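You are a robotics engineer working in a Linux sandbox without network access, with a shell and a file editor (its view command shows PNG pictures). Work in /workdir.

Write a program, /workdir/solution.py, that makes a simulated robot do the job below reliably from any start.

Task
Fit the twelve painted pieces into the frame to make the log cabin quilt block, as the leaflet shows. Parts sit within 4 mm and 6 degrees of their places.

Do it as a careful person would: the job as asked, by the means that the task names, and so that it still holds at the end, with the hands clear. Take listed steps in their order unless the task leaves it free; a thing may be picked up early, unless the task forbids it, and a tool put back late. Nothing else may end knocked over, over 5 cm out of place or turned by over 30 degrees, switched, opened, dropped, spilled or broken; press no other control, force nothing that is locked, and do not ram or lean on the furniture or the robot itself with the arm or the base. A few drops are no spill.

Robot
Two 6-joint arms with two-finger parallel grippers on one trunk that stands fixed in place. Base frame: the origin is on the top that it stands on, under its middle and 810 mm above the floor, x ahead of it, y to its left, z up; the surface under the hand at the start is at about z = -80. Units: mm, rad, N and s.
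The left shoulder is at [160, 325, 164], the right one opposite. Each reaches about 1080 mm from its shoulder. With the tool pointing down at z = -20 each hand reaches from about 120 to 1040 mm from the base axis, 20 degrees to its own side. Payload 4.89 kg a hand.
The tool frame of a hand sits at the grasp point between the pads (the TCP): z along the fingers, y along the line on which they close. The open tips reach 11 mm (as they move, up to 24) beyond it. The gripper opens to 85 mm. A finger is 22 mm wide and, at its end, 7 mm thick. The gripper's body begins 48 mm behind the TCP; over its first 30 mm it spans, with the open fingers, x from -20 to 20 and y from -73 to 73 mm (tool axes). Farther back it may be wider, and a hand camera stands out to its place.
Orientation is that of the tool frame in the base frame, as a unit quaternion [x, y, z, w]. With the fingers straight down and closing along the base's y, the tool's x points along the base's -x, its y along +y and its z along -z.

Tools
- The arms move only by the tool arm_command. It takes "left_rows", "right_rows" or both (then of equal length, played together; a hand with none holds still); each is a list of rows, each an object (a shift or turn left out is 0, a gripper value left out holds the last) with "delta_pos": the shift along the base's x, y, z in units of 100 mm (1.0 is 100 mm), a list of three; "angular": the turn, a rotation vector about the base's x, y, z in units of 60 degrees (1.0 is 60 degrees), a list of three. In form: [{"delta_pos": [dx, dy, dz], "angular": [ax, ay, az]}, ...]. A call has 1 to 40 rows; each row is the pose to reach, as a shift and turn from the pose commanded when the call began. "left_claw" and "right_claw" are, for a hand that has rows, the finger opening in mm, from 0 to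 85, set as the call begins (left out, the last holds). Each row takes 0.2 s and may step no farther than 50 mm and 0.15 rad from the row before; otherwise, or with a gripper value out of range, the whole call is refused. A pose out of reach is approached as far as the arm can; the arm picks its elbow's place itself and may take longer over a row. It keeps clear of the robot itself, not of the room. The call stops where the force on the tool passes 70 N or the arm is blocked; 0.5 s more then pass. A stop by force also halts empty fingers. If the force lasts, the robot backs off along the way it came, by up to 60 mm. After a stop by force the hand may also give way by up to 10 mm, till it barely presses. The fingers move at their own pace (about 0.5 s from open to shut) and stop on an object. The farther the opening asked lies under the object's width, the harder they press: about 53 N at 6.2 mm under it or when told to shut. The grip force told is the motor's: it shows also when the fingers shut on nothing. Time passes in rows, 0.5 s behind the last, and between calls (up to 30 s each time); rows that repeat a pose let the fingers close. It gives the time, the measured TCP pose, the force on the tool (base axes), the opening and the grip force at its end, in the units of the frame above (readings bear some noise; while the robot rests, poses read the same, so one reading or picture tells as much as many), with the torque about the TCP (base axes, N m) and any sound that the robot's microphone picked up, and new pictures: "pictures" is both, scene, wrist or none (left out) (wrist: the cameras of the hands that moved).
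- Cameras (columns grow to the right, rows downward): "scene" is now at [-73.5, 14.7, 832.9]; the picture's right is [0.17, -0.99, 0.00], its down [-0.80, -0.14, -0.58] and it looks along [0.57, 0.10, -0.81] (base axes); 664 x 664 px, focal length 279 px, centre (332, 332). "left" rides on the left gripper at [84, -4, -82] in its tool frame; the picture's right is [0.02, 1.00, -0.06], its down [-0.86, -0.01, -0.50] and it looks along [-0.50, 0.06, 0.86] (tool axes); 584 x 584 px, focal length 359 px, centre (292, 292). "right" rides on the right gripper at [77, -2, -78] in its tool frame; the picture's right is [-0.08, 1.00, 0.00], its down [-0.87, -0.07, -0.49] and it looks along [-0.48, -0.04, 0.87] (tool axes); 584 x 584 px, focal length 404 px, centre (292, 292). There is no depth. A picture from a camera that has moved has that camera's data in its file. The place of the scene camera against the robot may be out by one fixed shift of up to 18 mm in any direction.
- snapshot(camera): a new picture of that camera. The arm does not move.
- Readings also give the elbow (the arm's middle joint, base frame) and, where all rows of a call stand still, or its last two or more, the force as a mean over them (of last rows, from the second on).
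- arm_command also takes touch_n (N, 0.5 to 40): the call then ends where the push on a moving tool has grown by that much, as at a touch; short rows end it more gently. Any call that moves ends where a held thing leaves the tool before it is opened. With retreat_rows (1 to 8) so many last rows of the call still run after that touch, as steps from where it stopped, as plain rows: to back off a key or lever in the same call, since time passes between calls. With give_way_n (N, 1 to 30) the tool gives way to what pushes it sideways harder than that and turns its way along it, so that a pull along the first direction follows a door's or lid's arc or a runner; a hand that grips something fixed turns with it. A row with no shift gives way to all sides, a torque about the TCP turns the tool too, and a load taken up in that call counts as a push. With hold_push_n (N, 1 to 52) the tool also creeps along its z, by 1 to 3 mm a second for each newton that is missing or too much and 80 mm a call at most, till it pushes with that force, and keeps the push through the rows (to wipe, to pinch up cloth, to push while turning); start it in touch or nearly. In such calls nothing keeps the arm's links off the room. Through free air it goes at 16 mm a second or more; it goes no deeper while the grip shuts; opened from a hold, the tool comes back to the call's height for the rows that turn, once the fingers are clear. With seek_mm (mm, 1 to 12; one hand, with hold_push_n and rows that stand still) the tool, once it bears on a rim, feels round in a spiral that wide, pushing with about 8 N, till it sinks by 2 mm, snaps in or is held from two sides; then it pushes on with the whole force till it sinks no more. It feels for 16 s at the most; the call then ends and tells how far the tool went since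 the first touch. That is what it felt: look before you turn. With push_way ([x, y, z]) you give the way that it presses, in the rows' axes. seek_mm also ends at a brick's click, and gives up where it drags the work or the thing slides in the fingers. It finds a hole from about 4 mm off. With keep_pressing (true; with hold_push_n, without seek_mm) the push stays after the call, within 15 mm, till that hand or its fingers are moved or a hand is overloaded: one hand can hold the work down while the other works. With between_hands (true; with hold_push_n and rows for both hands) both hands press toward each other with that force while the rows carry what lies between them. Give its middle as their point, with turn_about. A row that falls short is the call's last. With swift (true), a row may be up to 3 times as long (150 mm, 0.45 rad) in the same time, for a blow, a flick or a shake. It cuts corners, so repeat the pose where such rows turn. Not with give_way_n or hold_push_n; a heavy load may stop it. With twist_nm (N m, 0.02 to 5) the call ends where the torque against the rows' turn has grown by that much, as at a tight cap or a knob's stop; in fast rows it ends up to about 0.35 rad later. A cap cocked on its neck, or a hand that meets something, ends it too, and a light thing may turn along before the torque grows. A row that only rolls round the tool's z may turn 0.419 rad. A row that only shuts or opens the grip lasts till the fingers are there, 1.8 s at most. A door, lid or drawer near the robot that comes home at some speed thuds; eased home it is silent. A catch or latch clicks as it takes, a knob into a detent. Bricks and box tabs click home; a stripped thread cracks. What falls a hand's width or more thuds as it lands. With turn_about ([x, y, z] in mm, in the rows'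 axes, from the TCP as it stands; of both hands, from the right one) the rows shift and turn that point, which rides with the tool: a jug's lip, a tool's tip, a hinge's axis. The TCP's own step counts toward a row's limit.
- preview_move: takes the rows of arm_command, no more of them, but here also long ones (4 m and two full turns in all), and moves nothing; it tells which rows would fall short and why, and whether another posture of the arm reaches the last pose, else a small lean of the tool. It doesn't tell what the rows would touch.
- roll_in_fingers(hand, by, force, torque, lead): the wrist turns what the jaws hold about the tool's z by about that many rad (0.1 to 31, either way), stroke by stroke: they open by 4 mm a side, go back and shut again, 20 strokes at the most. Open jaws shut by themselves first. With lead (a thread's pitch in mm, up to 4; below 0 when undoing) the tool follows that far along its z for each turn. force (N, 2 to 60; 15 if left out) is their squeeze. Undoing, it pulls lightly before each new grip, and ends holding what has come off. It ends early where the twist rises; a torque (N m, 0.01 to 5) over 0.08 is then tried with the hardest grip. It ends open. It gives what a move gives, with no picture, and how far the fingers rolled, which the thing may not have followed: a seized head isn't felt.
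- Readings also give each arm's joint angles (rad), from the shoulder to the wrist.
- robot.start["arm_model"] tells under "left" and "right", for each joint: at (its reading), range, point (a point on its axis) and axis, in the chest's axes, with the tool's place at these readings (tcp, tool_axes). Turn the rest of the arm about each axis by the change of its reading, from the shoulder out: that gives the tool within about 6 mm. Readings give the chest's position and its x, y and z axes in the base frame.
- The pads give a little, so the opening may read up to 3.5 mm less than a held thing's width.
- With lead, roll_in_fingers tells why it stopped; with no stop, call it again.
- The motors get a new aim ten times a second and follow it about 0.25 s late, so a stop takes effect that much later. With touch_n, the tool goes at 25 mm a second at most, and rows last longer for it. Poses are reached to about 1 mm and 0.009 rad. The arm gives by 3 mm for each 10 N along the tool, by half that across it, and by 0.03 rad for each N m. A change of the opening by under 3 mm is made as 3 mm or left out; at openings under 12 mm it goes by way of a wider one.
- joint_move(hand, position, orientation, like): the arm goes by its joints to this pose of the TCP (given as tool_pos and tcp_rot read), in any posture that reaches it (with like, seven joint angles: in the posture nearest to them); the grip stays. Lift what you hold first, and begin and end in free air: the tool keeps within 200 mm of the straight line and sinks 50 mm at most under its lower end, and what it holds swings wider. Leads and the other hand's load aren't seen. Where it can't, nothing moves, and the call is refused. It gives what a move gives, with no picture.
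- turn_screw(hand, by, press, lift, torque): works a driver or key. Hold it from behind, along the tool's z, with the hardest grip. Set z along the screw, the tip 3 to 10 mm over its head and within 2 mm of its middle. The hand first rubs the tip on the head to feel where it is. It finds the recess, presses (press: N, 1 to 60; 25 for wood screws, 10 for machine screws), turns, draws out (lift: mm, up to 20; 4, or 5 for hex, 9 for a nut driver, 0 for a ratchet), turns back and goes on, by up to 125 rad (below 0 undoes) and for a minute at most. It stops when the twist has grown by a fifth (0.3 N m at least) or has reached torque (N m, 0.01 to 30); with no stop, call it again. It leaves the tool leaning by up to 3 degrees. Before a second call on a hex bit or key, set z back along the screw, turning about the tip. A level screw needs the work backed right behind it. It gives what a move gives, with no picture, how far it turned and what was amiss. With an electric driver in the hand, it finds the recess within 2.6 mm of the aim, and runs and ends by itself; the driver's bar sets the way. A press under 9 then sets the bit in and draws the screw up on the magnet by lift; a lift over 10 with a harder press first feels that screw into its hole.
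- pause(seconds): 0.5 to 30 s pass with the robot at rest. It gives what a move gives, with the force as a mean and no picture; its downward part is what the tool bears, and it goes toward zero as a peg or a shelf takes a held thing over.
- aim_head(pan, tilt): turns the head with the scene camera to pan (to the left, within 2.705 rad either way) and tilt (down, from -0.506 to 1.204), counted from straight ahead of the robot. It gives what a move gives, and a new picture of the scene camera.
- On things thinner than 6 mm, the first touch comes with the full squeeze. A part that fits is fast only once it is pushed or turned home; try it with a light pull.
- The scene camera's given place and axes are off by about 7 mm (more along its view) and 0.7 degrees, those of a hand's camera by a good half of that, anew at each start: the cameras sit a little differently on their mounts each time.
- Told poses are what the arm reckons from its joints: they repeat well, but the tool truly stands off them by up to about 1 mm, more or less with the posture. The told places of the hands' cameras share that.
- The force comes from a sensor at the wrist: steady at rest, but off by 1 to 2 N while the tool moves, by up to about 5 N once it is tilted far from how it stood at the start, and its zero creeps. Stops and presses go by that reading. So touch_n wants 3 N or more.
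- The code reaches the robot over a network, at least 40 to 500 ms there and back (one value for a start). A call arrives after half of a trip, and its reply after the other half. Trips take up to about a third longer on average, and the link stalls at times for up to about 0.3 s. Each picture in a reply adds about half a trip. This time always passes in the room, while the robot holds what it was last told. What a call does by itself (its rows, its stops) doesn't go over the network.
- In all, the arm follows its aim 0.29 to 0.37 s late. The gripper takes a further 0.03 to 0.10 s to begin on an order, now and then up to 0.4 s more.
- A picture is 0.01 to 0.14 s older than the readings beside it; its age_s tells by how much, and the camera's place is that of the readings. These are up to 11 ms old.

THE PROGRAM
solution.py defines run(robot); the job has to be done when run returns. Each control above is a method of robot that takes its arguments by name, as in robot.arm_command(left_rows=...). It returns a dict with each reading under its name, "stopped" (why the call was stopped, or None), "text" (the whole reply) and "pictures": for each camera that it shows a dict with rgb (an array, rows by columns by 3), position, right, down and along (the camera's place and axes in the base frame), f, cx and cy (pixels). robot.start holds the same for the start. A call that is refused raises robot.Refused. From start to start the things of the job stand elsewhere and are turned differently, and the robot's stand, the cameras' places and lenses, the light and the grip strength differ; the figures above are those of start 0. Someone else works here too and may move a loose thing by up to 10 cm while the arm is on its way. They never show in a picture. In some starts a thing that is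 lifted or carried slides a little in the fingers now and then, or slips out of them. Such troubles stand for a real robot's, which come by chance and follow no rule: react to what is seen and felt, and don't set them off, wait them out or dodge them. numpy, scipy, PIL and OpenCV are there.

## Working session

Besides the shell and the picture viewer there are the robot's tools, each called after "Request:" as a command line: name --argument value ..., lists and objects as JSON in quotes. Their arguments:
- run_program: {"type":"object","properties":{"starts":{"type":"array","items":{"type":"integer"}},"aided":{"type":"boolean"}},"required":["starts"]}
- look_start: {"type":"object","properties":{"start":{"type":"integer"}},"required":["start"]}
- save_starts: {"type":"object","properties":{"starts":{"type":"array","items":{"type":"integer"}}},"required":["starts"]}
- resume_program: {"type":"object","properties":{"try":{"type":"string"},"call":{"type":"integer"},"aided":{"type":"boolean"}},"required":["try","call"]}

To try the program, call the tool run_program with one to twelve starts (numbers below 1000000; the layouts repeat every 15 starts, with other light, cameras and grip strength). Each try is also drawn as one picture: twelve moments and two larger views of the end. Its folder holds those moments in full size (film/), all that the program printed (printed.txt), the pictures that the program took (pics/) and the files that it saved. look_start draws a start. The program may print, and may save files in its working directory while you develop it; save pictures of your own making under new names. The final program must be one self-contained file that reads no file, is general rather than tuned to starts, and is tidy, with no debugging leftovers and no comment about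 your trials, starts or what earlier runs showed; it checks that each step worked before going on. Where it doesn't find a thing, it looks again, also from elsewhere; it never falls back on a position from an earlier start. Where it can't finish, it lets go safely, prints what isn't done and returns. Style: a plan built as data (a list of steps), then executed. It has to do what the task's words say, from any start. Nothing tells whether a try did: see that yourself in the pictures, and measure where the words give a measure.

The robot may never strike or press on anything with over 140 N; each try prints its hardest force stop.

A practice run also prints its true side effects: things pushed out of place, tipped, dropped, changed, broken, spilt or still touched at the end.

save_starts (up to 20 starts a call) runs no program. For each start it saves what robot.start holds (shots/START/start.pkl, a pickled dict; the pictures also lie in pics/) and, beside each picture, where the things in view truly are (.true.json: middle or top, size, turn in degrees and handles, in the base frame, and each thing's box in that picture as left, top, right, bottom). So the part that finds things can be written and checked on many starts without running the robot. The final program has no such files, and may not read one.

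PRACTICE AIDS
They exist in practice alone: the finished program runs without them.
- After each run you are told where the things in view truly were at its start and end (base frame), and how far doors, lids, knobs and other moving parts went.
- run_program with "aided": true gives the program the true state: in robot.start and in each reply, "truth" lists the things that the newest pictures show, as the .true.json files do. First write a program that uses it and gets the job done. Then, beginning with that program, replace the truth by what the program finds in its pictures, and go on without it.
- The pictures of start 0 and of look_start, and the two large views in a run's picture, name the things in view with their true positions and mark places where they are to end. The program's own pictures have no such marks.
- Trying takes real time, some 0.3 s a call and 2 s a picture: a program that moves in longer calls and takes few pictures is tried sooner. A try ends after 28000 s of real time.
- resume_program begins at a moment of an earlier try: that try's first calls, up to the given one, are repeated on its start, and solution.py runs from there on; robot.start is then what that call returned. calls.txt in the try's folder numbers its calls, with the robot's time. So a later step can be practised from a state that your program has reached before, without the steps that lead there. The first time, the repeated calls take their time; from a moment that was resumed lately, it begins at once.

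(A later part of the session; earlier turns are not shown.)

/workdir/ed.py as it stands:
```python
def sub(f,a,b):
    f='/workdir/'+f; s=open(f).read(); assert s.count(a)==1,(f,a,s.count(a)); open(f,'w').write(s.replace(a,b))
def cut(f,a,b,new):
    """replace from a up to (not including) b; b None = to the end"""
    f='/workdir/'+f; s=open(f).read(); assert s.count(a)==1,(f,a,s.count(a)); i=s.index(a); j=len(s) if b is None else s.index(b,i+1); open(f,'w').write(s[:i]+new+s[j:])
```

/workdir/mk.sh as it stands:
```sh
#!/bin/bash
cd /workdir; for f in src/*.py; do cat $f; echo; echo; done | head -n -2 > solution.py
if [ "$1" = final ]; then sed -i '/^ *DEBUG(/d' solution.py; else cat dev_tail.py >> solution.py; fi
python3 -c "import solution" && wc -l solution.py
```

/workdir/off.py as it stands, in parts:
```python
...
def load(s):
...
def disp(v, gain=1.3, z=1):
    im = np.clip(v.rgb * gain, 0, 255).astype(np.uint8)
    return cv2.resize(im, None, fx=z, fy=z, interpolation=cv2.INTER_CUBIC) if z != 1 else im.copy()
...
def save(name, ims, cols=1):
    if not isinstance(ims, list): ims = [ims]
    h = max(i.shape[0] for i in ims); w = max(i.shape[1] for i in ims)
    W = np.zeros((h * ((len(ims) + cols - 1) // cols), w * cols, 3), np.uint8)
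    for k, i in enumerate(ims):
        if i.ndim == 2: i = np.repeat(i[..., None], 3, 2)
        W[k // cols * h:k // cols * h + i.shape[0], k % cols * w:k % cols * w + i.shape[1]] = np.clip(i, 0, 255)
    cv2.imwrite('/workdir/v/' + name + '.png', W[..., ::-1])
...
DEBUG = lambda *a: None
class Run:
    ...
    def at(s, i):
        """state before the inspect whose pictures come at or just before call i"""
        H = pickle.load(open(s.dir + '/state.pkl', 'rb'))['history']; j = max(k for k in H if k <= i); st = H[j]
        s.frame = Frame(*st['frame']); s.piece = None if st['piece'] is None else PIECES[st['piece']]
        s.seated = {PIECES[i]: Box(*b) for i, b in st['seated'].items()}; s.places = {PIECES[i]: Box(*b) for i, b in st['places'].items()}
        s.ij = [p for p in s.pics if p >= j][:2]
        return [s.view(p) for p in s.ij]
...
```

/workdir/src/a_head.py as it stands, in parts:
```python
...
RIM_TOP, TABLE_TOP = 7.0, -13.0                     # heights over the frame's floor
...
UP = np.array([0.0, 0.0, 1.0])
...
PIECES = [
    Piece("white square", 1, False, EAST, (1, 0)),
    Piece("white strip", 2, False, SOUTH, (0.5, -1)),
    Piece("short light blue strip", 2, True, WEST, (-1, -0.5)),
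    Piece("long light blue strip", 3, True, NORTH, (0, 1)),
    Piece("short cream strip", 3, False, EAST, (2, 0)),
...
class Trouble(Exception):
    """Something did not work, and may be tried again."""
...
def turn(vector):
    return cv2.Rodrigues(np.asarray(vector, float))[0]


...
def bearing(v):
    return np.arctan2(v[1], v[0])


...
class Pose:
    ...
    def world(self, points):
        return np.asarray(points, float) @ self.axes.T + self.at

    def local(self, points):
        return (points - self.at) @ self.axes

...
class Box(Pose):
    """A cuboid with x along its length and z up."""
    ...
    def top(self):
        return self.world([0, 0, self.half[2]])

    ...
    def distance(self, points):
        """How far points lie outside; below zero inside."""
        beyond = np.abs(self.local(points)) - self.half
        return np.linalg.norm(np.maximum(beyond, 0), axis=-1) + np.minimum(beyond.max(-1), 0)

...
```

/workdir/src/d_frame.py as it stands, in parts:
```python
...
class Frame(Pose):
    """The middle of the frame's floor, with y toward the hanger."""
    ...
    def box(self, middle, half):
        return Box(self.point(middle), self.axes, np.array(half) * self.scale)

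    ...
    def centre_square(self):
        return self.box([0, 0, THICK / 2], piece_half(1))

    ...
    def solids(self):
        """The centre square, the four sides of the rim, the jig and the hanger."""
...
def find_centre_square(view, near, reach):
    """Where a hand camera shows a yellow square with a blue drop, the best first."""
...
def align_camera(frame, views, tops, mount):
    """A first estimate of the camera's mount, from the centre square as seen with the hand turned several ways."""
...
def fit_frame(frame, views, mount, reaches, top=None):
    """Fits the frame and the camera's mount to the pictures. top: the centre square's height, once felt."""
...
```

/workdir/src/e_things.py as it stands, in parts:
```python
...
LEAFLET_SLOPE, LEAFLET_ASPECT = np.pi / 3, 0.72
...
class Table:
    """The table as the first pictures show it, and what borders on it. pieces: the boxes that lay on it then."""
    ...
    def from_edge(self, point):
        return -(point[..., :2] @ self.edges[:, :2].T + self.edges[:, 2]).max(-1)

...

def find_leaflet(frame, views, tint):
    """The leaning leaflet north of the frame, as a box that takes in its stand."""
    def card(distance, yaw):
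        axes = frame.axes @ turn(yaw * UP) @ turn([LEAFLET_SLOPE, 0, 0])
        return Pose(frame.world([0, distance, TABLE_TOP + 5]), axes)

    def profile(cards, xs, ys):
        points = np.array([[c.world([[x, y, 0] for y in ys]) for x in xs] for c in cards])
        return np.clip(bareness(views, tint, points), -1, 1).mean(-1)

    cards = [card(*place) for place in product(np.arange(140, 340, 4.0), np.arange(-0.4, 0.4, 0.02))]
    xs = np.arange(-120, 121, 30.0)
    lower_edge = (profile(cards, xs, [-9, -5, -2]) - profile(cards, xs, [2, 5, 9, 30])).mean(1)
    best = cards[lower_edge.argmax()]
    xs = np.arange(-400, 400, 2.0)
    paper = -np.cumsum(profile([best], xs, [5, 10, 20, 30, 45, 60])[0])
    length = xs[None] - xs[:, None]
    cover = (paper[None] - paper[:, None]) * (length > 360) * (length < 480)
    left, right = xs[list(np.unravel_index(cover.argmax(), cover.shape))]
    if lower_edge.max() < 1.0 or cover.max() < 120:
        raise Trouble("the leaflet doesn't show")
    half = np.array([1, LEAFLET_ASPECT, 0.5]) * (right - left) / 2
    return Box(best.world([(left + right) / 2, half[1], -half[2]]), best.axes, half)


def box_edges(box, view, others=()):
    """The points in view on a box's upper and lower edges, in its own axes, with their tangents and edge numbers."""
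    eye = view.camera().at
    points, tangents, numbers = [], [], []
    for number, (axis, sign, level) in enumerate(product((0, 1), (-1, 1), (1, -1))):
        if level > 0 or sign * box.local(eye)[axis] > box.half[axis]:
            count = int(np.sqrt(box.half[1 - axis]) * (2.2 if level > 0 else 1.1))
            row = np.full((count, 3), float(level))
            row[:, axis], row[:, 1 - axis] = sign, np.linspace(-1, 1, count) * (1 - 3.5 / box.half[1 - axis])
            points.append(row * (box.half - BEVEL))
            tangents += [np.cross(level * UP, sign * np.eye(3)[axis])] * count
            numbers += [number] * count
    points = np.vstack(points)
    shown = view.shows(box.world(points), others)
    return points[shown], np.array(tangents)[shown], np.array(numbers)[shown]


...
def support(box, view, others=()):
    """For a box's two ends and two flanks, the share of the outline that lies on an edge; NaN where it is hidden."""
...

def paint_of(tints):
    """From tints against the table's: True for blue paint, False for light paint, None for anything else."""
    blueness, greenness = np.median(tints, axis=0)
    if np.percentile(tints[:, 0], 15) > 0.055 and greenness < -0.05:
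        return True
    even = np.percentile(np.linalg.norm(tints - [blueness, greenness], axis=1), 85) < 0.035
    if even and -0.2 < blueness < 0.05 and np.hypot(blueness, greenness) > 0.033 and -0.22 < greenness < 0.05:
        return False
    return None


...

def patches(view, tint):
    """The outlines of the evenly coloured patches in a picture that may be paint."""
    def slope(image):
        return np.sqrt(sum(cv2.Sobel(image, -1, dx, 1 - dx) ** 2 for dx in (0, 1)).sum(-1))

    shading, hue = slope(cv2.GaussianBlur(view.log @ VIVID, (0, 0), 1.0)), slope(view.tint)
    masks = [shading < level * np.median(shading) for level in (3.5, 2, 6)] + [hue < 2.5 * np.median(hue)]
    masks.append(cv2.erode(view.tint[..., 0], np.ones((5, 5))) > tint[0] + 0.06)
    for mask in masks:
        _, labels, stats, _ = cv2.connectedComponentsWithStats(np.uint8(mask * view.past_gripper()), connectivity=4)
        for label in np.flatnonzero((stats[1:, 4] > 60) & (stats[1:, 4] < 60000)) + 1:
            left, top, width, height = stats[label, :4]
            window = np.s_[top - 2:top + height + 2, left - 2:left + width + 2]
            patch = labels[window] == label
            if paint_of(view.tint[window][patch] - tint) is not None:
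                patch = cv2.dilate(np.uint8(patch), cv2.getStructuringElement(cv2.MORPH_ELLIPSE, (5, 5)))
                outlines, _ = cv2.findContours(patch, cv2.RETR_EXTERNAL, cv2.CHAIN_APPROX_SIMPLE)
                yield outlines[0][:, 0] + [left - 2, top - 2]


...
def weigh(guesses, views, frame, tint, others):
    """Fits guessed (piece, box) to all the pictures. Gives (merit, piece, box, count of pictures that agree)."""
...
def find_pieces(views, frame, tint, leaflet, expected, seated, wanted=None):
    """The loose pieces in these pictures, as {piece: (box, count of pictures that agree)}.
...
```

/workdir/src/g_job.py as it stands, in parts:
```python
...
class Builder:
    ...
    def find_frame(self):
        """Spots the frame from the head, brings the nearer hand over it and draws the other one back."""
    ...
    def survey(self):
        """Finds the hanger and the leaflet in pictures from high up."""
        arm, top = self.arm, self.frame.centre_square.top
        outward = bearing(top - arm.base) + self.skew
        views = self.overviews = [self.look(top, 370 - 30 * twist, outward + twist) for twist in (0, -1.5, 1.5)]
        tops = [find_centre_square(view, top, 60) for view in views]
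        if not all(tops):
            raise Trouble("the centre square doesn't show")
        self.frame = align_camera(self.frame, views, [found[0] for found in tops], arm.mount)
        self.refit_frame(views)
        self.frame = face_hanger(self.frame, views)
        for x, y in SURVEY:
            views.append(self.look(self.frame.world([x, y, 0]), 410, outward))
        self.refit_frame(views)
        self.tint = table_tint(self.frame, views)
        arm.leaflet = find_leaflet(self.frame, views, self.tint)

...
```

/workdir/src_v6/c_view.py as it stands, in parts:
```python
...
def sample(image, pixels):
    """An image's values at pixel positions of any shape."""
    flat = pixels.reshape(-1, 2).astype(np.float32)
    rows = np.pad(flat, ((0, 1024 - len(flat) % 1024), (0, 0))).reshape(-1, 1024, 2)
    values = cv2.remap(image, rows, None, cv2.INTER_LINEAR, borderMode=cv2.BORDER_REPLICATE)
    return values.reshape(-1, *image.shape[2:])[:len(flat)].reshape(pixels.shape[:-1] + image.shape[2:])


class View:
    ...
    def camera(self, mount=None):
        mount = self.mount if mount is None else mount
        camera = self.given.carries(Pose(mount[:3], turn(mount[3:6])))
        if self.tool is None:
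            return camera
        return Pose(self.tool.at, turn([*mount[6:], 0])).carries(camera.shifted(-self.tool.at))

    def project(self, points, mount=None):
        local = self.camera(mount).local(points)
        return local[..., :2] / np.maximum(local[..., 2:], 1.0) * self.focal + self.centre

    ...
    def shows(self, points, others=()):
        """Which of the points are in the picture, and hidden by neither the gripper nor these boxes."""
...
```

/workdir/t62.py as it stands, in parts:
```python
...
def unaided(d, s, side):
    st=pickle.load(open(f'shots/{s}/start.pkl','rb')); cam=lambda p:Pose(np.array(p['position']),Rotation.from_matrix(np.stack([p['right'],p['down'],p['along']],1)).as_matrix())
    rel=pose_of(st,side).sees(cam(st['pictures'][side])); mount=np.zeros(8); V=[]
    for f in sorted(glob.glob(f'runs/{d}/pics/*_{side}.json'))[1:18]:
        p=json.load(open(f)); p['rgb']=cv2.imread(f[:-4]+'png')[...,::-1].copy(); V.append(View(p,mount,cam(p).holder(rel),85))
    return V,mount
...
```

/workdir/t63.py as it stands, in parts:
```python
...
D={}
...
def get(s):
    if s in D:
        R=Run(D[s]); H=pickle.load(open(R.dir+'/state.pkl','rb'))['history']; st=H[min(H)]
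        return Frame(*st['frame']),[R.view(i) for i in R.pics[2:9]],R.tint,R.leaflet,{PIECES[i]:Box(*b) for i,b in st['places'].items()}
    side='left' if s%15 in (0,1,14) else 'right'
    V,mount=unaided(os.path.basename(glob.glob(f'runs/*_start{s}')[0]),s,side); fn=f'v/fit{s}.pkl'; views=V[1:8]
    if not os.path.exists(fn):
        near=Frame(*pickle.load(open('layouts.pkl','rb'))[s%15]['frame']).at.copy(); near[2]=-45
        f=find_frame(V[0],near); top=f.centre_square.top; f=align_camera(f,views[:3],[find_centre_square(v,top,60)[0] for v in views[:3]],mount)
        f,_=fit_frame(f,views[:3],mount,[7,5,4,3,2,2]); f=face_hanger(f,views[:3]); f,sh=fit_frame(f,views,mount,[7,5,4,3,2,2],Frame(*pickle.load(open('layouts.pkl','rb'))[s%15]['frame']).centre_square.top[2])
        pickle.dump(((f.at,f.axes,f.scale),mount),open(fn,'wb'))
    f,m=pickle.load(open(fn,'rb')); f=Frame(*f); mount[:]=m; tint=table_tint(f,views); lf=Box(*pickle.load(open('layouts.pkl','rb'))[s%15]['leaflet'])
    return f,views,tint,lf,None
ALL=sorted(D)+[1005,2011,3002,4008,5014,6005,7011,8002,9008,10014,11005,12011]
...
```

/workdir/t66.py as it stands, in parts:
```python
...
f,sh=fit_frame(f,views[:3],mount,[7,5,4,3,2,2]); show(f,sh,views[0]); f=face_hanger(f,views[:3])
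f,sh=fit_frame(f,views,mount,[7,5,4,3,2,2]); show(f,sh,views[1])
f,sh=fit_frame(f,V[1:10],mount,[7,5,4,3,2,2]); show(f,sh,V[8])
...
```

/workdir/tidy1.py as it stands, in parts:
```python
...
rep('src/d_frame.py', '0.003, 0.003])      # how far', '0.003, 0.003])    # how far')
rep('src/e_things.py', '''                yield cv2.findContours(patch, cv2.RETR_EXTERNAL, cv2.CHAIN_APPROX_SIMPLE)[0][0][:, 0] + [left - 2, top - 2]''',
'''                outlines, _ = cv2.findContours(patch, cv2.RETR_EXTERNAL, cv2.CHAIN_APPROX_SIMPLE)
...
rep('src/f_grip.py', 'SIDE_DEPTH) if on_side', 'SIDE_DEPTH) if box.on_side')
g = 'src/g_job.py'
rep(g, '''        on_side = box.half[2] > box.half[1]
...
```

View /workdir/v/f8002.png

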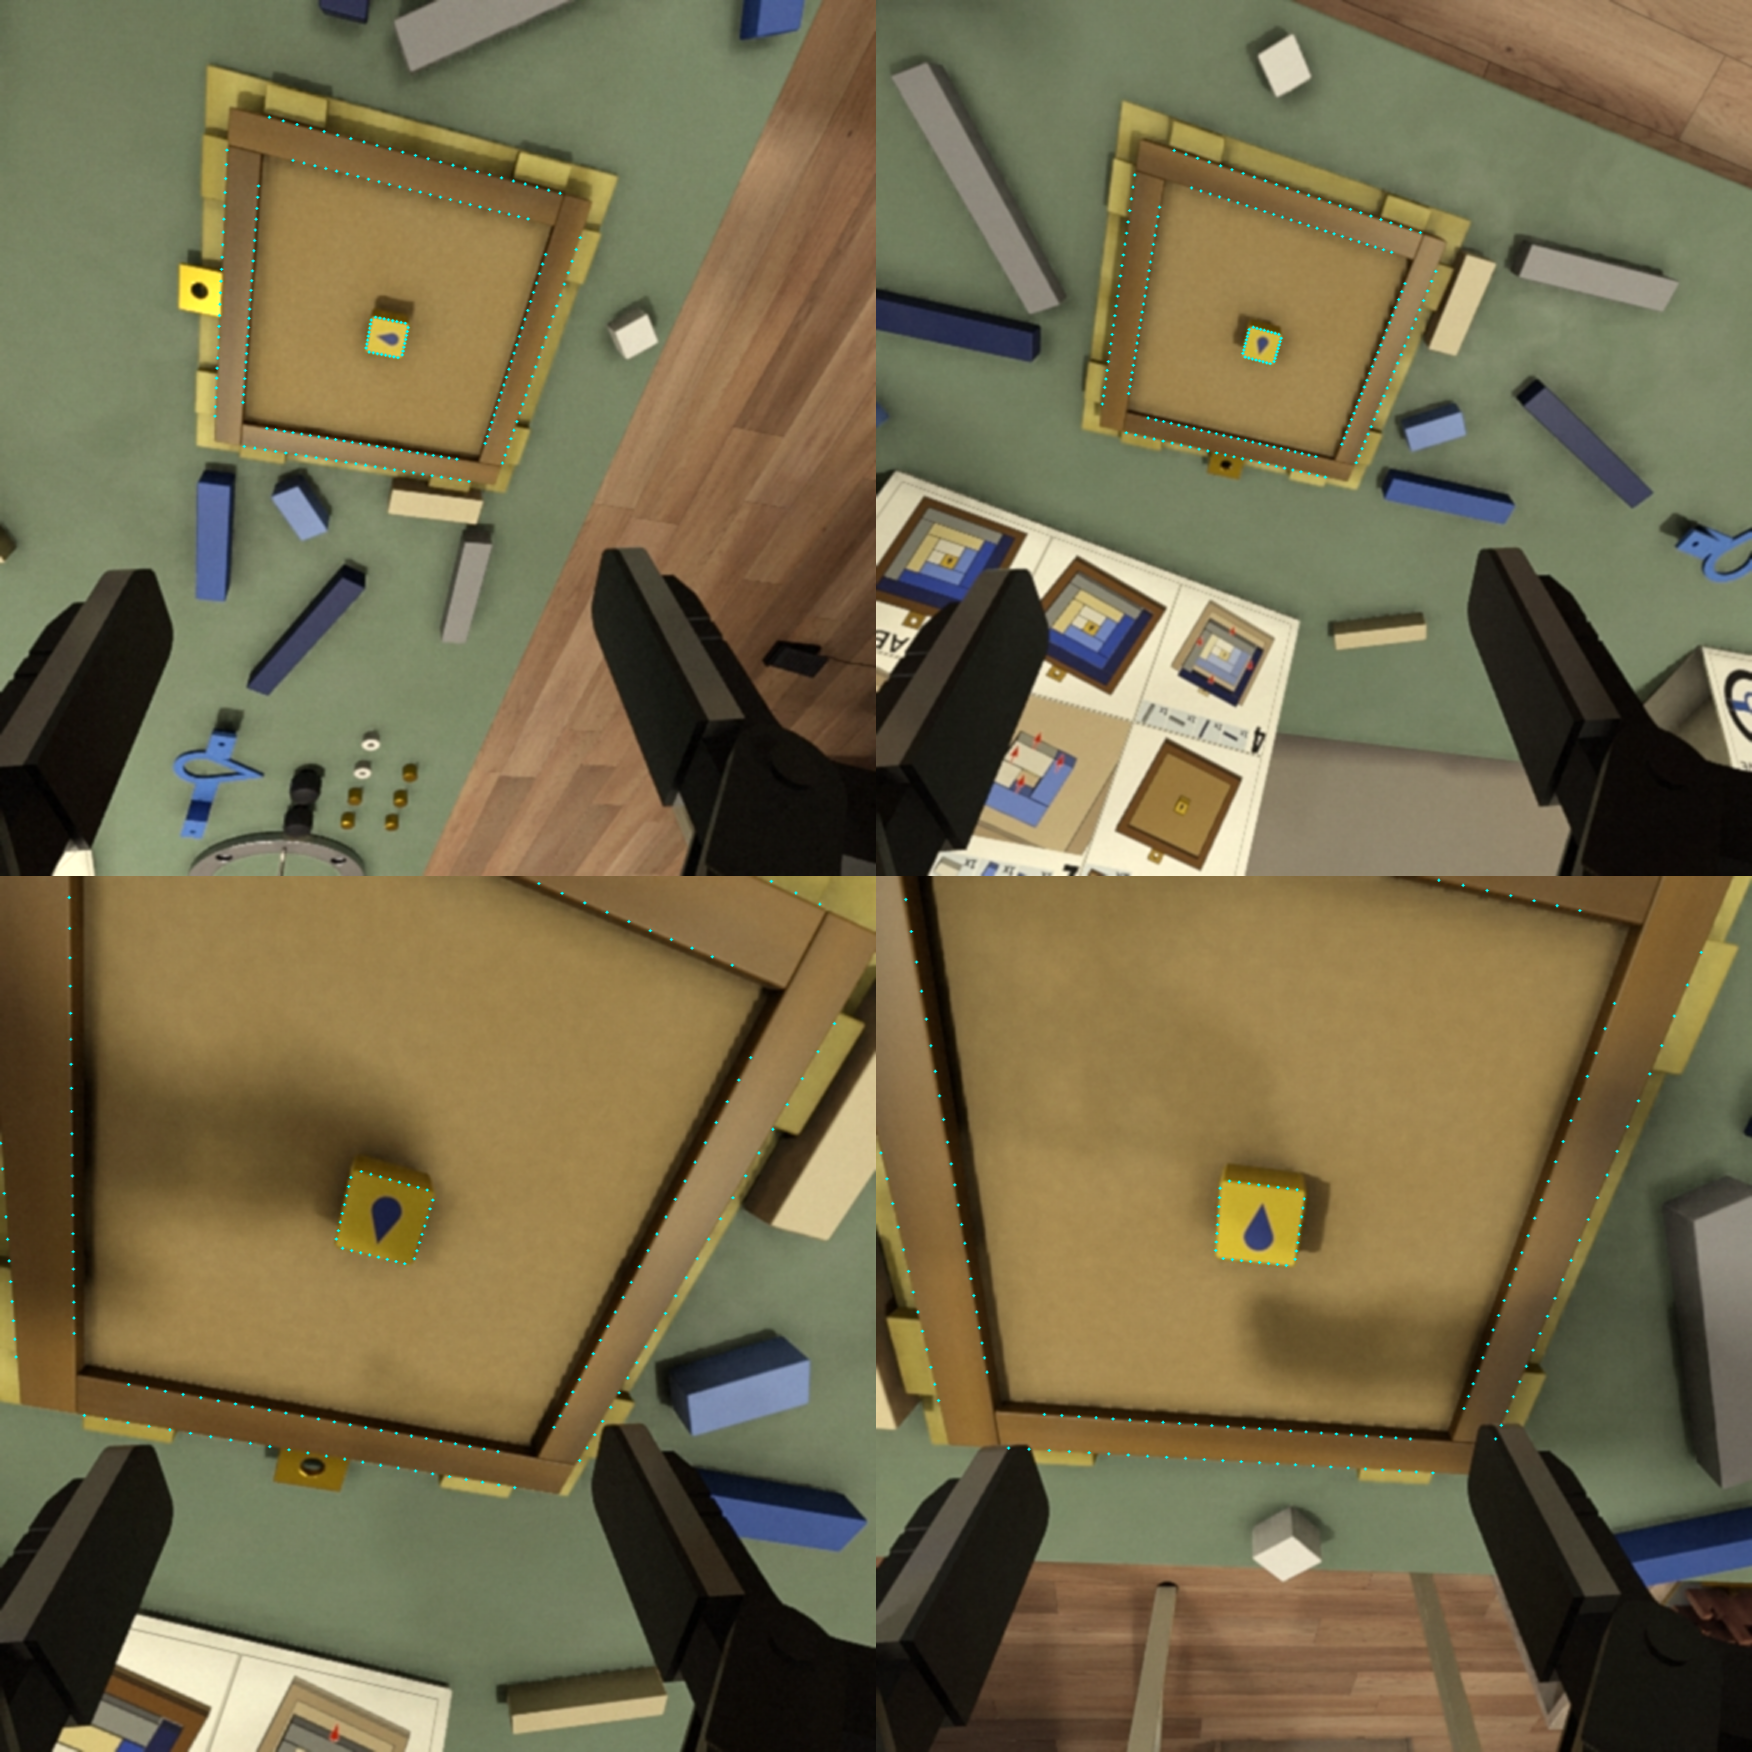

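```bash
cd /workdir && cp -r src src_v7 && python3 - <<'EOF'
from ed import *
f='src/e_things.py'
cut(f,'def find_leaflet(','def box_edges(','''def find_leaflet(frame, views):
    """The leaning leaflet north of the frame, as a box that takes in its stand."""
    def card(distance, yaw):
        axes = frame.axes @ turn(yaw * UP) @ turn([LEAFLET_SLOPE, 0, 0])
        return Pose(frame.world([0, distance, TABLE_TOP + 5]), axes)

    def paper(cards, xs, ys):
        """From -1 to 1, how plainly each card is paler at these heights than the table in front of it."""
        spots = np.array([[[[x, y, 0], [x, -min(y, 12), 0]] for y in ys] for x in xs])
        points, total = np.array([card.world(spots) for card in cards]), 0.0
        for view in views:
            paleness = sample(0.1 * view.log.mean(-1) - view.tint[..., 1], view.project(points))
            step = paleness[..., 0] - paleness[..., 1]
            total = total + view.shows(points).all(-1) * np.clip((step - 0.03) / 0.015, -1, 1)
        return np.clip(total, -1, 1).mean(-1)

    cards = [card(*place) for place in product(np.arange(140, 340, 4.0), np.arange(-0.4, 0.4, 0.02))]
    best = cards[paper(cards, np.arange(-150, 151, 20.0), [2, 5, 9, 14]).mean(1).argmax()]
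    xs = np.arange(-400, 400, 2.0)
    total = np.cumsum(paper([best], xs, [4, 7, 10, 13, 16, 20])[0])
    length = xs[None] - xs[:, None]
    cover = (total[None] - total[:, None]) * (length > 360) * (length < 480)
    left, right = xs[list(np.unravel_index(cover.argmax(), cover.shape))]
    DEBUG('leaflet', cover.max())
    if cover.max() < 80:
        raise Trouble("the leaflet doesn't show")
    half = np.array([1, LEAFLET_ASPECT, 0.5]) * (right - left) / 2
    return Box(best.world([(left + right) / 2, half[1], -half[2]]), best.axes, half)


''')
s=open('src/g_job.py').read().replace('find_leaflet(self.frame, views, self.tint)','find_leaflet(self.frame, views)'); open('src/g_job.py','w').write(s)
sub('t63.py',"f,sh=fit_frame(f,views,mount,[7,5,4,3,2,2],Frame(*pickle.load(open('layouts.pkl','rb'))[s%15]['frame']).centre_square.top[2])","f,sh=fit_frame(f,views,mount,[7,5,4,3,2,2])")
EOF
rm v/fit*.pkl
cat > t67.py <<'EOF'
import off, time
from t63 import *
OLD={}
for fn in sorted(glob.glob('src_v7/*.py')): exec(open(fn).read(),OLD)
def ends(b,ref): return ref.local(b.world([[-b.half[0],-b.half[1],b.half[2]],[b.half[0],-b.half[1],b.half[2]]]))-[[-ref.half[0],-ref.half[1],ref.half[2]],[ref.half[0],-ref.half[1],ref.half[2]]]
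def one(s):
    f,views,tint,lf,P=get(s); out=f'{s:6d}'; T=[v.tint for v in views]; C=[]; off.DEBUG=lambda n,c:C.append(c); worst=0
    for k in (1,.6,.35):
        for v,t in zip(views,T):
            sm=cv2.GaussianBlur(t,(0,0),1.5); v.tint=np.float32(tint+k*(sm-tint)+(t-sm))
        try: o=f'{np.abs(ends(OLD["find_leaflet"](f,views,tint),lf)).max():3.0f}'
        except OLD['Trouble']: o='  X'
        t0=time.time()
        try: e=ends(find_leaflet(f,views),lf); n=f'{e[0,0]:4.0f}{e[1,0]:4.0f}{np.abs(e[:,2]).max():3.0f}'
        except Trouble: n='     X     '
        out+=f' | old {o} new {n} c{C[-1]:4.0f}'
    return out+f' {time.time()-t0:.1f}s'
if __name__=='__main__':
    with mp.Pool(2) as Pl:
        for r in Pl.imap(one,[s for s in ALL if s!=18]): print(r,flush=True)
EOF
time python3 t67.py > v/t67.txt; sed 's/ old//g; s/ new//g; s/  */ /g' v/t67.txt
```

```text
 15 | 0 0 -4 5 c 205 | 4 0 -4 5 c 192 | X 0 -4 5 c 174 0.3s
 16 | 0 0 -0 0 c 223 | 2 0 -2 0 c 192 | X 2 -2 0 c 183 0.3s
 17 | 0 -1 -3 3 c 207 | 3 -1 -3 3 c 165 | X -1 -5 3 c 146 0.3s
 19 | 0 -2 -24 0 c 228 | 0 -2 -26 0 c 215 | X -0 -26 0 c 192 0.3s
 23 | 0 0 4 6 c 207 | 6 0 -0 0 c 204 | X -2 2 3 c 166 0.3s
 24 | 0 0 -18 0 c 223 | 12 -4 -20 8 c 193 | X -4 -20 8 c 163 0.3s
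 25 | 0 -4 -14 4 c 209 | X -4 -14 4 c 182 | X -4 -14 4 c 178 0.3s
 26 | 0 -6 -12 3 c 215 | 3 -4 -14 3 c 213 | X -4 -14 3 c 194 0.3s
 28 | 0 -2 -2 0 c 172 | X -2 -4 0 c 157 | X 0 -4 0 c 152 0.3s
 29 | 0 -2 0 0 c 229 | 32 -2 -2 0 c 195 | X -2 -2 0 c 187 0.3s
 30 | 0 -2 -2 5 c 209 | 2 -2 -2 5 c 192 | X -0 -2 0 c 149 0.3s
 31 | 4 -2 0 0 c 223 | 6 4 -0 4 c 189 | X 4 -0 4 c 182 0.3s
 32 | 0 -3 -3 3 c 186 | 3 -1 -3 3 c 164 | X -1 -3 3 c 144 0.3s
 33 | 0 0 -24 0 c 199 | 17 -1 -21 3 c 179 | X -1 -23 3 c 159 0.3s
 34 | 0 -2 -14 0 c 193 | X -0 -14 0 c 187 | X -0 -14 0 c 185 0.3s
 35 | 0 0 -2 0 c 201 | 2 0 -2 0 c 192 | X 0 -4 0 c 160 0.3s
 36 | 0 -2 -8 5 c 208 | 6 -2 -10 5 c 201 | X -2 -10 5 c 196 0.3s
 37 | 0 0 -8 5 c 174 | X 0 -10 5 c 149 | X 0 -12 5 c 129 0.3s
 38 | 0 0 -2 6 c 207 | 3 -2 -2 3 c 203 | X -2 -2 3 c 160 0.3s
 39 | 0 -6 -18 3 c 224 | 8 -4 -18 3 c 198 | X -4 -18 3 c 167 0.3s
 40 | 0 -4 -24 4 c 190 | 6 -2 -24 4 c 174 | X -2 -24 4 c 167 0.3s
 41 | 0 -2 -16 0 c 190 | X -2 -16 0 c 173 | X -2 -18 0 c 154 0.3s
 42 | 0 -2 -22 5 c 193 | 14 -2 -24 5 c 175 | X -0 -20 0 c 149 0.3s
 43 | 0 -2 -2 0 c 220 | 2 0 -4 0 c 209 | X 0 -4 0 c 196 0.3s
 44 | 0 -2 2 0 c 196 | X -2 0 0 c 184 | X -2 0 0 c 178 0.3s
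 45 | 0 0 -4 5 c 194 | 2 0 -4 5 c 190 | X 0 -4 5 c 178 0.3s
 46 | 0 -2 -2 4 c 223 | 2 -2 -2 4 c 208 | X 2 -2 0 c 188 0.3s
 47 | 0 -1 -7 3 c 215 | 2 -1 -7 3 c 198 | X -1 -7 3 c 167 0.4s
 48 | 0 -3 -1 3 c 199 | 3 -1 -1 3 c 183 | X -1 -3 3 c 162 0.3s
 49 | 0 -2 -24 0 c 207 | 63 -0 -26 0 c 192 | X -0 -26 0 c 186 0.3s
 50 | 0 -4 -10 0 c 150 | X -2 -10 0 c 139 | X -2 -10 0 c 135 0.3s
 51 | 0 -2 -6 0 c 191 | X 0 -6 0 c 183 | X -0 -8 0 c 170 0.3s
 52 | 0 0 -6 5 c 166 | X 0 -8 5 c 160 | X 0 -10 5 c 150 0.3s
 53 | 0 -2 2 0 c 206 | 3 -0 0 0 c 200 | X 2 2 6 c 164 0.3s
 54 | 6 -4 -20 3 c 203 | 8 -4 -20 3 c 181 | X -4 -20 3 c 168 0.3s
 55 | 0 -4 -22 4 c 190 | 8 -2 -24 4 c 183 | X -2 -24 4 c 177 0.3s
 56 | 0 -2 -14 0 c 168 | X 0 -14 0 c 161 | X 0 -14 0 c 149 0.3s
 57 | 0 -4 -10 5 c 174 | X -2 -8 0 c 149 | X -2 -8 0 c 127 0.3s
 58 | 0 -2 -4 0 c 197 | X -2 -4 0 c 188 | X -2 -4 0 c 182 0.3s
 59 | 0 -4 2 3 c 229 | 6 -2 2 3 c 212 | X -2 0 3 c 191 0.3s
 60 | 0 -2 -2 5 c 194 | 2 -2 -4 5 c 193 | X -2 -4 5 c 185 0.3s
 61 | 0 -2 -0 0 c 200 | X -2 -0 0 c 185 | X -4 -2 4 c 174 0.3s
 62 | 0 -3 -1 3 c 195 | 0 -1 -3 3 c 170 | X -1 -3 3 c 152 0.3s
 63 | 0 -2 -4 0 c 216 | 5 -1 -3 3 c 203 | X -1 -3 3 c 179 0.3s
 64 | 0 0 -22 0 c 228 | 2 0 -22 0 c 219 | X 0 -24 0 c 194 0.3s
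 65 | 0 -0 -12 0 c 200 | 4 -0 -12 0 c 194 | X -0 -12 0 c 153 0.3s
 67 | 0 0 -10 5 c 162 | 5 0 -10 5 c 153 | X 0 -12 5 c 137 0.3s
 68 | 0 -2 2 3 c 176 | 3 -2 0 3 c 158 | X 0 0 3 c 139 0.3s
 75 | 0 0 -4 5 c 187 | X 0 -4 5 c 177 | X 0 -4 5 c 169 0.3s
 78 | 0 -1 -1 3 c 193 | 3 -1 -3 3 c 166 | X -1 -3 3 c 147 0.3s
 80 | 0 -2 -6 0 c 193 | X -0 -6 0 c 180 | X -0 -8 0 c 167 0.3s
 81 | 0 -2 -6 0 c 192 | X -2 -8 0 c 187 | X -2 -8 0 c 184 0.3s
 85 | 0 -4 -24 4 c 210 | 6 -2 -24 4 c 181 | X -2 -24 4 c 167 0.3s
 87 | 5 -2 -4 5 c 174 | 4 -2 -4 5 c 153 | X 0 -6 0 c 135 0.3s
 1005 | 3 -2 -5 6 c 209 | 3 -0 -5 6 c 189 | X -0 -5 6 c 175 0.3s
 2011 | 2 -2 -2 1 c 223 | 4 -0 -2 4 c 222 | X 2 -2 4 c 188 0.3s
 3002 | 1 -4 -2 4 c 195 | X -2 -2 4 c 173 | X -2 -4 4 c 156 0.3s
 4008 | 2 -0 -6 2 c 216 | 4 -1 -5 2 c 194 | X -1 -7 2 c 156 0.3s
 5014 | 2 -3 -27 0 c 221 | 7 -1 -27 0 c 192 | X -1 -27 0 c 186 0.3s
 6005 | 2 -0 -2 0 c 201 | 2 -0 -4 0 c 184 | X -0 -4 0 c 172 0.3s
 7011 | 4 -1 -7 4 c 205 | X -1 -9 4 c 189 | X -1 -9 4 c 176 0.4s
 8002 | 14 -5 -5 14 c 183 | 17 -8 -8 20 c 165 | X -6 -8 19 c 157 0.4s
 9008 | X 1 1 10 c 145 | X 1 1 10 c 136 | X 3 1 10 c 129 0.3s
 10014 | 5 -7 -19 3 c 208 | 3 -5 -21 3 c 180 | X -5 -21 3 c 168 0.3s
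 11005 | 4 -2 -14 1 c 157 | X -2 -14 1 c 152 | X -0 -16 1 c 147 0.3s
 12011 | 12 -2 -18 2 c 200 | 18 0 -18 2 c 180 | X 0 -18 2 c 176 0.3s
real	1m19.413s
user	2m31.982s
sys	0m3.779s
```

```bash
cd /workdir && cat > t68.py <<'EOF'
from t63 import *
def one(s):
    f,views,tint,lf,P=get(s); R=Run(D[s]); t=next(t for n,k,r in R.log for t in r.get('truth') or [] if t['name']=='block leaflet')
    T=Pose(np.array(t['centre']),turn(UP*np.radians(t['yaw']))); h=np.array(t['size'])/2; out=f'{s} {t["size"]}'
    for b in (lf,find_leaflet(f,views)):
        c=T.local(b.world(np.array([[-1,-1,1],[1,-1,1],[1,1,1]])*b.half)); out+=f' | ends {-c[0,0]-h[0]:3.0f} {c[1,0]-h[0]:3.0f} front {-c[0,1]-h[1]:3.0f} {-c[1,1]-h[1]:3.0f} top {c[2,2]-h[2]:3.0f}'
    return out
if __name__=='__main__':
    with mp.Pool(2) as Pl:
        for r in Pl.imap(one,range(45,60)): print(r,flush=True)
EOF
python3 t68.py
```

```text
45 [416.0, 191.0, 263.0] | ends   4   2 front  -0   1 top   4 | ends   4  -2 front  -3   6 top   1
46 [441.0, 202.0, 279.0] | ends   3   2 front   3  -0 top   4 | ends   5   0 front  -2   3 top   4
47 [426.0, 195.0, 269.0] | ends   3   7 front   1   5 top   9 | ends   4  -0 front  -3   1 top   5
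48 [429.0, 197.0, 271.0] | ends   2   3 front   3   1 top   3 | ends   5   2 front  -1  -3 top   4
49 [453.0, 208.0, 286.0] | ends   1  24 front   1   2 top  17 | ends   3  -0 front   1   2 top   3
50 [399.0, 183.0, 252.0] | ends  -2   9 front   4  -0 top   6 | ends   2  -1 front   4  -0 top   3
51 [449.0, 206.0, 284.0] | ends   2   9 front  -0  -3 top   7 | ends   4   3 front  -0  -3 top   4
52 [390.0, 179.0, 247.0] | ends   2  10 front  -1   4 top   9 | ends   2   4 front   1  -1 top   5
53 [412.0, 189.0, 260.0] | ends   1  -1 front   4   3 top   2 | ends   3   1 front   4   3 top   4
54 [444.0, 204.0, 281.0] | ends  -1  21 front   4   2 top  14 | ends   3   1 front  -0  -2 top   4
55 [424.0, 194.0, 268.0] | ends   3  23 front   1  -0 top  17 | ends   7   1 front  -3   4 top   6
56 [422.0, 193.0, 266.0] | ends   3  13 front   0  -1 top  13 | ends   5  -1 front   0  -1 top   5
57 [397.0, 182.0, 251.0] | ends   0   7 front   1   0 top   7 | ends   4  -3 front  -1   6 top   3
58 [448.0, 205.0, 283.0] | ends   0   4 front   0   2 top   3 | ends   2  -0 front   0   2 top   2
59 [453.0, 208.0, 286.0] | ends   3  -2 front  -2   4 top   2 | ends   6   1 front  -6   0 top   6
```

```bash
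cd /workdir && python3 - <<'EOF'
from ed import *
f='src/e_things.py'
sub(f,'left, right = xs[list(np.unravel_index(cover.argmax(), cover.shape))]\n','left, right = xs[list(np.unravel_index(cover.argmax(), cover.shape))] + [0, 2]\n')
cut(f,'def paint_of(','def patches(','''def paint_of(tints, rgb):
    """From tints against the table's and from colours: True for blue paint, False for light paint, else None."""
    blueness, greenness = np.median(tints, axis=0)
    if np.percentile(tints[:, 0], 15) > 0.055 and greenness < -0.05:
        return True
    even = np.percentile(np.linalg.norm(tints - [blueness, greenness], axis=1), 85) < 0.035
    stands_out = np.hypot(blueness, greenness) > 0.033 or np.median(rgb) > 125
    if even and stands_out and -0.2 < blueness < 0.06 and -0.22 < greenness < 0.07:
        return False
    return None


def paint_on(box, view, tint):
    points = box.world(np.array(list(product(np.linspace(-0.75, 0.75, 12), (-0.5, 0, 0.5), [1]))) * box.half)
    pixels = view.project(points[view.shows(points)])
    return paint_of(sample(view.tint, pixels) - tint, sample(view.rgb, pixels)) if len(pixels) > 3 else None


''')
sub(f,'paint_of(view.tint[window][patch] - tint) is not None','paint_of(view.tint[window][patch] - tint, view.rgb[window][patch]) is not None')
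EOF
cat > t69.py <<'EOF'
"""overview detection with the green contrast reduced, in the pictures themselves"""
from t63 import *
def one(s):
    f,views,tint,lf,P=get(s); out=f'{s}'; lf=find_leaflet(f,views); bad=False; T=[v.tint for v in views]
    for k in (1,.5):
        for v,t in zip(views,T):
            sm=cv2.GaussianBlur(t,(0,0),1.5); v.tint=np.float32(tint+[1,k]*(sm-tint)+(t-sm))
        F={p:b for p,(b,_) in find_pieces(views,f,tint,lf,{},{}).items()}
        P=P or F; miss=[PIECES.index(p) for p in PIECES if p not in F or p in P and np.linalg.norm(F[p].at-P[p].at)>4]
        tb=Table(f,views,tint,list(F.values())); out+=f' | {miss} wall {tb.wall.distance(f.at):.0f} stand {tb.stand.distance(f.at):.0f} edge {tb.from_edge(f.at):.0f}'; bad|=bool(miss)
    return bad,out
if __name__=='__main__':
    with mp.Pool(2) as Pl:
        for i,(bad,r) in enumerate(Pl.imap(one,[s for s in ALL if s!=18])):
            if bad or i%12==0: print(r,flush=True)
EOF
time python3 t69.py; time python3 reg2.py 026 027
```

```text
15 | [] wall 496 stand 449 edge 198 | [] wall 500 stand 449 edge 199
32 | [] wall 498 stand 449 edge 198 | [] wall 499 stand 449 edge 198
44 | [] wall 498 stand 450 edge 199 | [] wall 650 stand 450 edge 199
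56 | [] wall 499 stand 449 edge 198 | [] wall 499 stand 449 edge 198
75 | [] wall 488 stand 450 edge 199 | [] wall 640 stand 450 edge 199
Still running in the background as job /tmp/bash_jobs.1000/476e122150d4 (pid 9214).
```

```bash
cd /workdir && cat /tmp/bash_jobs.1000/476e122150d4/stdout /tmp/bash_jobs.1000/476e122150d4/stderr | tail -22; ./mk.sh; cat stops.py
```

```text
75 | [] wall 488 stand 450 edge 199 | [] wall 640 stand 450 edge 199
7011 | [] wall 502 stand 448 edge 197 | [] wall 534 stand 448 edge 197
8002 | [4, 6, 7, 8, 9, 10] wall 525 stand 458 edge 208 | [4, 6, 7, 8, 9, 10] wall 529 stand 458 edge 209
9008 | [7] wall 500 stand 448 edge 197 | [7] wall 505 stand 448 edge 197
02656 102 short cream strip 0.42 2 [-0.1 -0.1 -0.6] 0.0 0
02661 88 short cream strip 0.15 1 [-0.6 -0.2  0.3] 0.0 0
02661 90 short cream strip 0.15 1 [-0.5 -0.2  0.3] 0.0 0
02661 107 long cream strip 0.15 1 [ 0.2 -0.2  0.3] 0.0 0
02661 109 long cream strip 0.15 1 [-0.1 -0.4  0.3] 0.0 0
02663 62 short light blue strip -0.37 0 [-0.3 -4.  -0. ] 0.0 0
02780 62 long light blue strip 0.43 1 [-0.3 -0.2  0.5] 0.0 0
02781 197 long navy strip 0.63 2 [-0.   0.1 -1.4] 1.6 0
02787 215 long navy strip 0.42 1 [0.1 0.3 0. ] 0.0 0
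270 [0.15 0.59 0.73 0.77] [0.45 0.52 0.37]

real	13m12.587s
user	25m50.665s
sys	0m2.193s

real	0m13.455s
user	0m23.291s
sys	0m2.301s
1710 solution.py
from off import *
for d in sorted(sum((glob.glob(f'runs/{a}*') for a in sys.argv[1:]),[])):
    try: log=pickle.load(open(d+'/log.pkl','rb'))
    except Exception: continue
    C={}
    for i,(n,k,r) in enumerate(log):
        s=r.get('stopped')
        if s and 'as much as was asked' not in s and 'left the' not in s: C.setdefault(re.sub(r'[-\d.]+','#',s)[28:100],[]).append(i)
        for l in r.get('text','').splitlines():
            if 'leant' in l or 'struck' in l or 'bump' in l: C.setdefault(re.sub(r'[-\d.]+','#',l)[:70],[]).append(i)
    for s,l in C.items(): print(d[5:],l[:6],s)
```

```bash
cd /workdir && cat > t70.py <<'EOF'
from t63 import *
s=8002; side='right'
near0=Frame(*pickle.load(open('layouts.pkl','rb'))[s%15]['frame']).at.copy(); near0[2]=-45
g=np.random.default_rng(0)
for n in range(7):
    V,mount=unaided('028_start8002',s,side); views=V[1:8]; near=near0+(n>0)*np.r_[g.normal(0,10,2),0]
    f=find_frame(V[0],near); o=f'{f.at} {f.scale:.3f} {np.degrees(bearing(f.axes[:,0])):.0f}'
    top=f.centre_square.top; f=align_camera(f,views[:3],[find_centre_square(v,top,60)[0] for v in views[:3]],mount); o+=f' al {f.at}'
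    for vs,t in ((views[:3],None),(views,None),(V[1:10],None),(V[1:10],-42.5)):
        f,sh=fit_frame(f,vs,mount,[7,5,4,3,2,2],t); o+=f' | z {f.at[2]:.1f} k {f.scale:.3f} sh {sh:.2f}'
    print(o)
R=Run('026_start61')
for j in (88,107):
    V=R.at(j); p=R.piece; others=[R.leaflet,*R.seated.values(),*R.frame.solids()[:5]]
    b=weigh([(p,R.places[p])],V,R.frame,R.tint,others)[0][2]
    for v in V: print(j,support(b,v,others),paint_on(b,v,R.tint),sample(v.tint,v.project(b.top[None]))-R.tint)
    if j==88: ims=[disp(v) for v in V]
save('c61',ims+[disp(v) for v in V],2)
EOF
python3 t70.py
```

```text
[ 789.36 -278.19  -64.98] 1.110 88 al [ 784.96 -280.2   -62.67] | z -69.0 k 1.099 sh 0.41 | z -66.3 k 1.077 sh 0.71 | z -71.7 k 1.082 sh 0.59 | z -62.1 k 1.086 sh 0.65
[ 790.76 -279.14  -63.63] 1.035 88 al [ 784.87 -280.65  -60.1 ] | z -52.5 k 1.010 sh 0.95 | z -59.9 k 1.018 sh 0.94 | z -60.9 k 1.018 sh 0.94 | z -60.8 k 1.018 sh 0.94
[ 790.   -278.57  -63.63] 1.035 88 al [ 785.39 -280.55  -61.75] | z -52.4 k 1.010 sh 0.95 | z -60.0 k 1.018 sh 0.94 | z -60.9 k 1.018 sh 0.94 | z -60.8 k 1.018 sh 0.94
[ 790.4  -278.71  -63.63] 1.035 88 al [ 785.59 -280.62  -62.14] | z -52.4 k 1.010 sh 0.95 | z -59.9 k 1.018 sh 0.94 | z -60.9 k 1.018 sh 0.94 | z -60.8 k 1.018 sh 0.94
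[ 790.32 -278.84  -63.63] 1.035 88 al [ 785.42 -280.35  -60.13] | z -52.4 k 1.010 sh 0.95 | z -59.9 k 1.018 sh 0.94 | z -60.9 k 1.018 sh 0.94 | z -60.8 k 1.018 sh 0.94
[ 790.13 -278.77  -63.63] 1.035 88 al [ 785.23 -280.29  -60.13] | z -52.5 k 1.010 sh 0.95 | z -59.9 k 1.018 sh 0.94 | z -60.9 k 1.018 sh 0.94 | z -60.8 k 1.018 sh 0.94
[ 790.11 -278.37  -63.63] 1.035 88 al [ 785.5  -280.36  -61.76] | z -52.4 k 1.010 sh 0.95 | z -59.9 k 1.018 sh 0.94 | z -60.9 k 1.018 sh 0.94 | z -60.8 k 1.018 sh 0.94
88 [1. 1. 1. 1.] False [[-0.07 -0.02]]
88 [0.95 0.87 1.   1.  ] None [[-0.08 -0.02]]
107 [1.   1.   0.98 1.  ] None [[-0.1  -0.01]]
107 [1.   1.   0.99 1.  ] False [[-0.09 -0.01]]
```

View /workdir/v/c61.png

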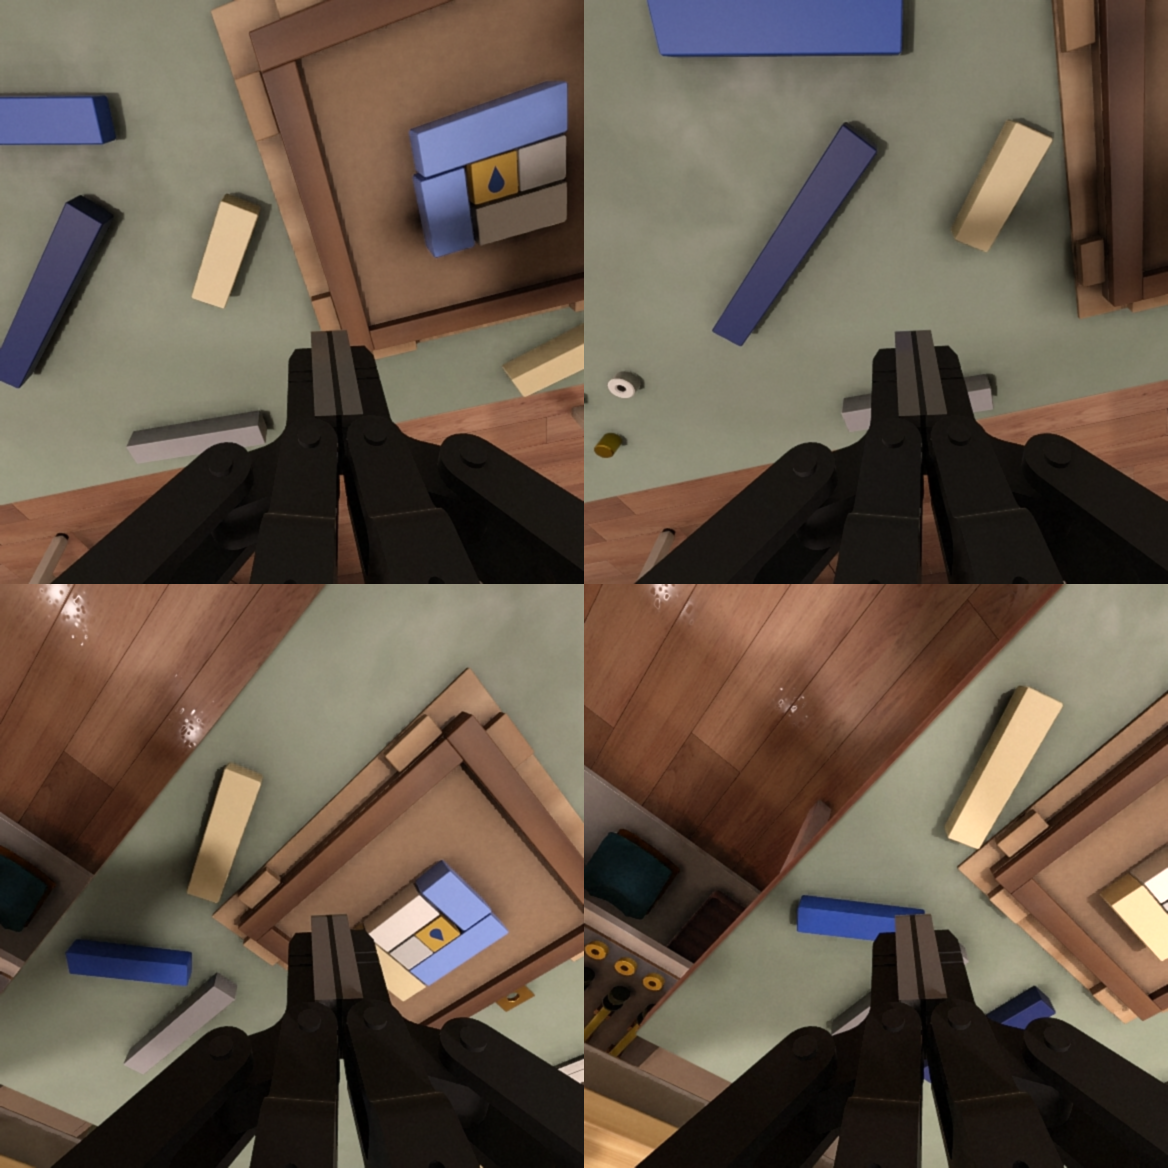

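```bash
cd /workdir && cat > t71.py <<'EOF'
from t63 import *
def one(s):
    f,views,tint,lf,P=get(s); mount=views[0].mount; g=np.random.default_rng(s)
    if s==8002: f=replace(f,scale=1.018,at=np.array([785.,-282.5,-61]))
    mount[:]=0; ks=[]; shares=[]
    for n in range(2):
        near=np.r_[f.at[:2]+g.normal(0,5,2),-45]; mount[:]=0
        F=[find_frame(v,near) for v in views[:3]]
        ks+=[x.scale/f.scale*(v.camera().at[2]-f.centre_square.top[2])/(v.camera().at[2]+45) if x else np.nan for x,v in zip(F,views)]
    x=replace(F[0],scale=f.scale); x=align_camera(x,views[:3],[find_centre_square(v,near,60)[0] for v in views[:3]],mount)
    for vs in (views[:3],views):
        x,sh=fit_frame(x,vs,mount,[7,5,4,3,2,2]); shares.append(sh)
    return [s,*ks,*shares]
if __name__=='__main__':
    with mp.Pool(2) as Pl: A=np.array(Pl.map(one,[s for s in ALL if s!=18]))
    print(A[~(np.abs(A[:,1:7]-1).max(1)<.03)]); print(np.sort(A[:,7])[:12],np.sort(A[:,8])[:12])
EOF
time python3 t71.py
```

```text
multiprocessing.pool.RemoteTraceback: 
"""
Traceback (most recent call last):
  File "/workdir/t71.py", line 10, in one
    x=replace(F[0],scale=f.scale); x=align_camera(x,views[:3],[find_centre_square(v,near,60)[0] for v in views[:3]],mount)
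                                                               ~~~~~~~~~~~~~~~~~~~~~~~~~~~~~^^^
IndexError: list index out of range
"""

The above exception was the direct cause of the following exception:

Traceback (most recent call last):
  File "/workdir/t71.py", line 15, in <module>
    with mp.Pool(2) as Pl: A=np.array(Pl.map(one,[s for s in ALL if s!=18]))
                                      ~~~~~~^^^^^^^^^^^^^^^^^^^^^^^^^^^^^^^
IndexError: list index out of range

real	3m24.599s
user	6m2.023s
sys	0m11.066s
```

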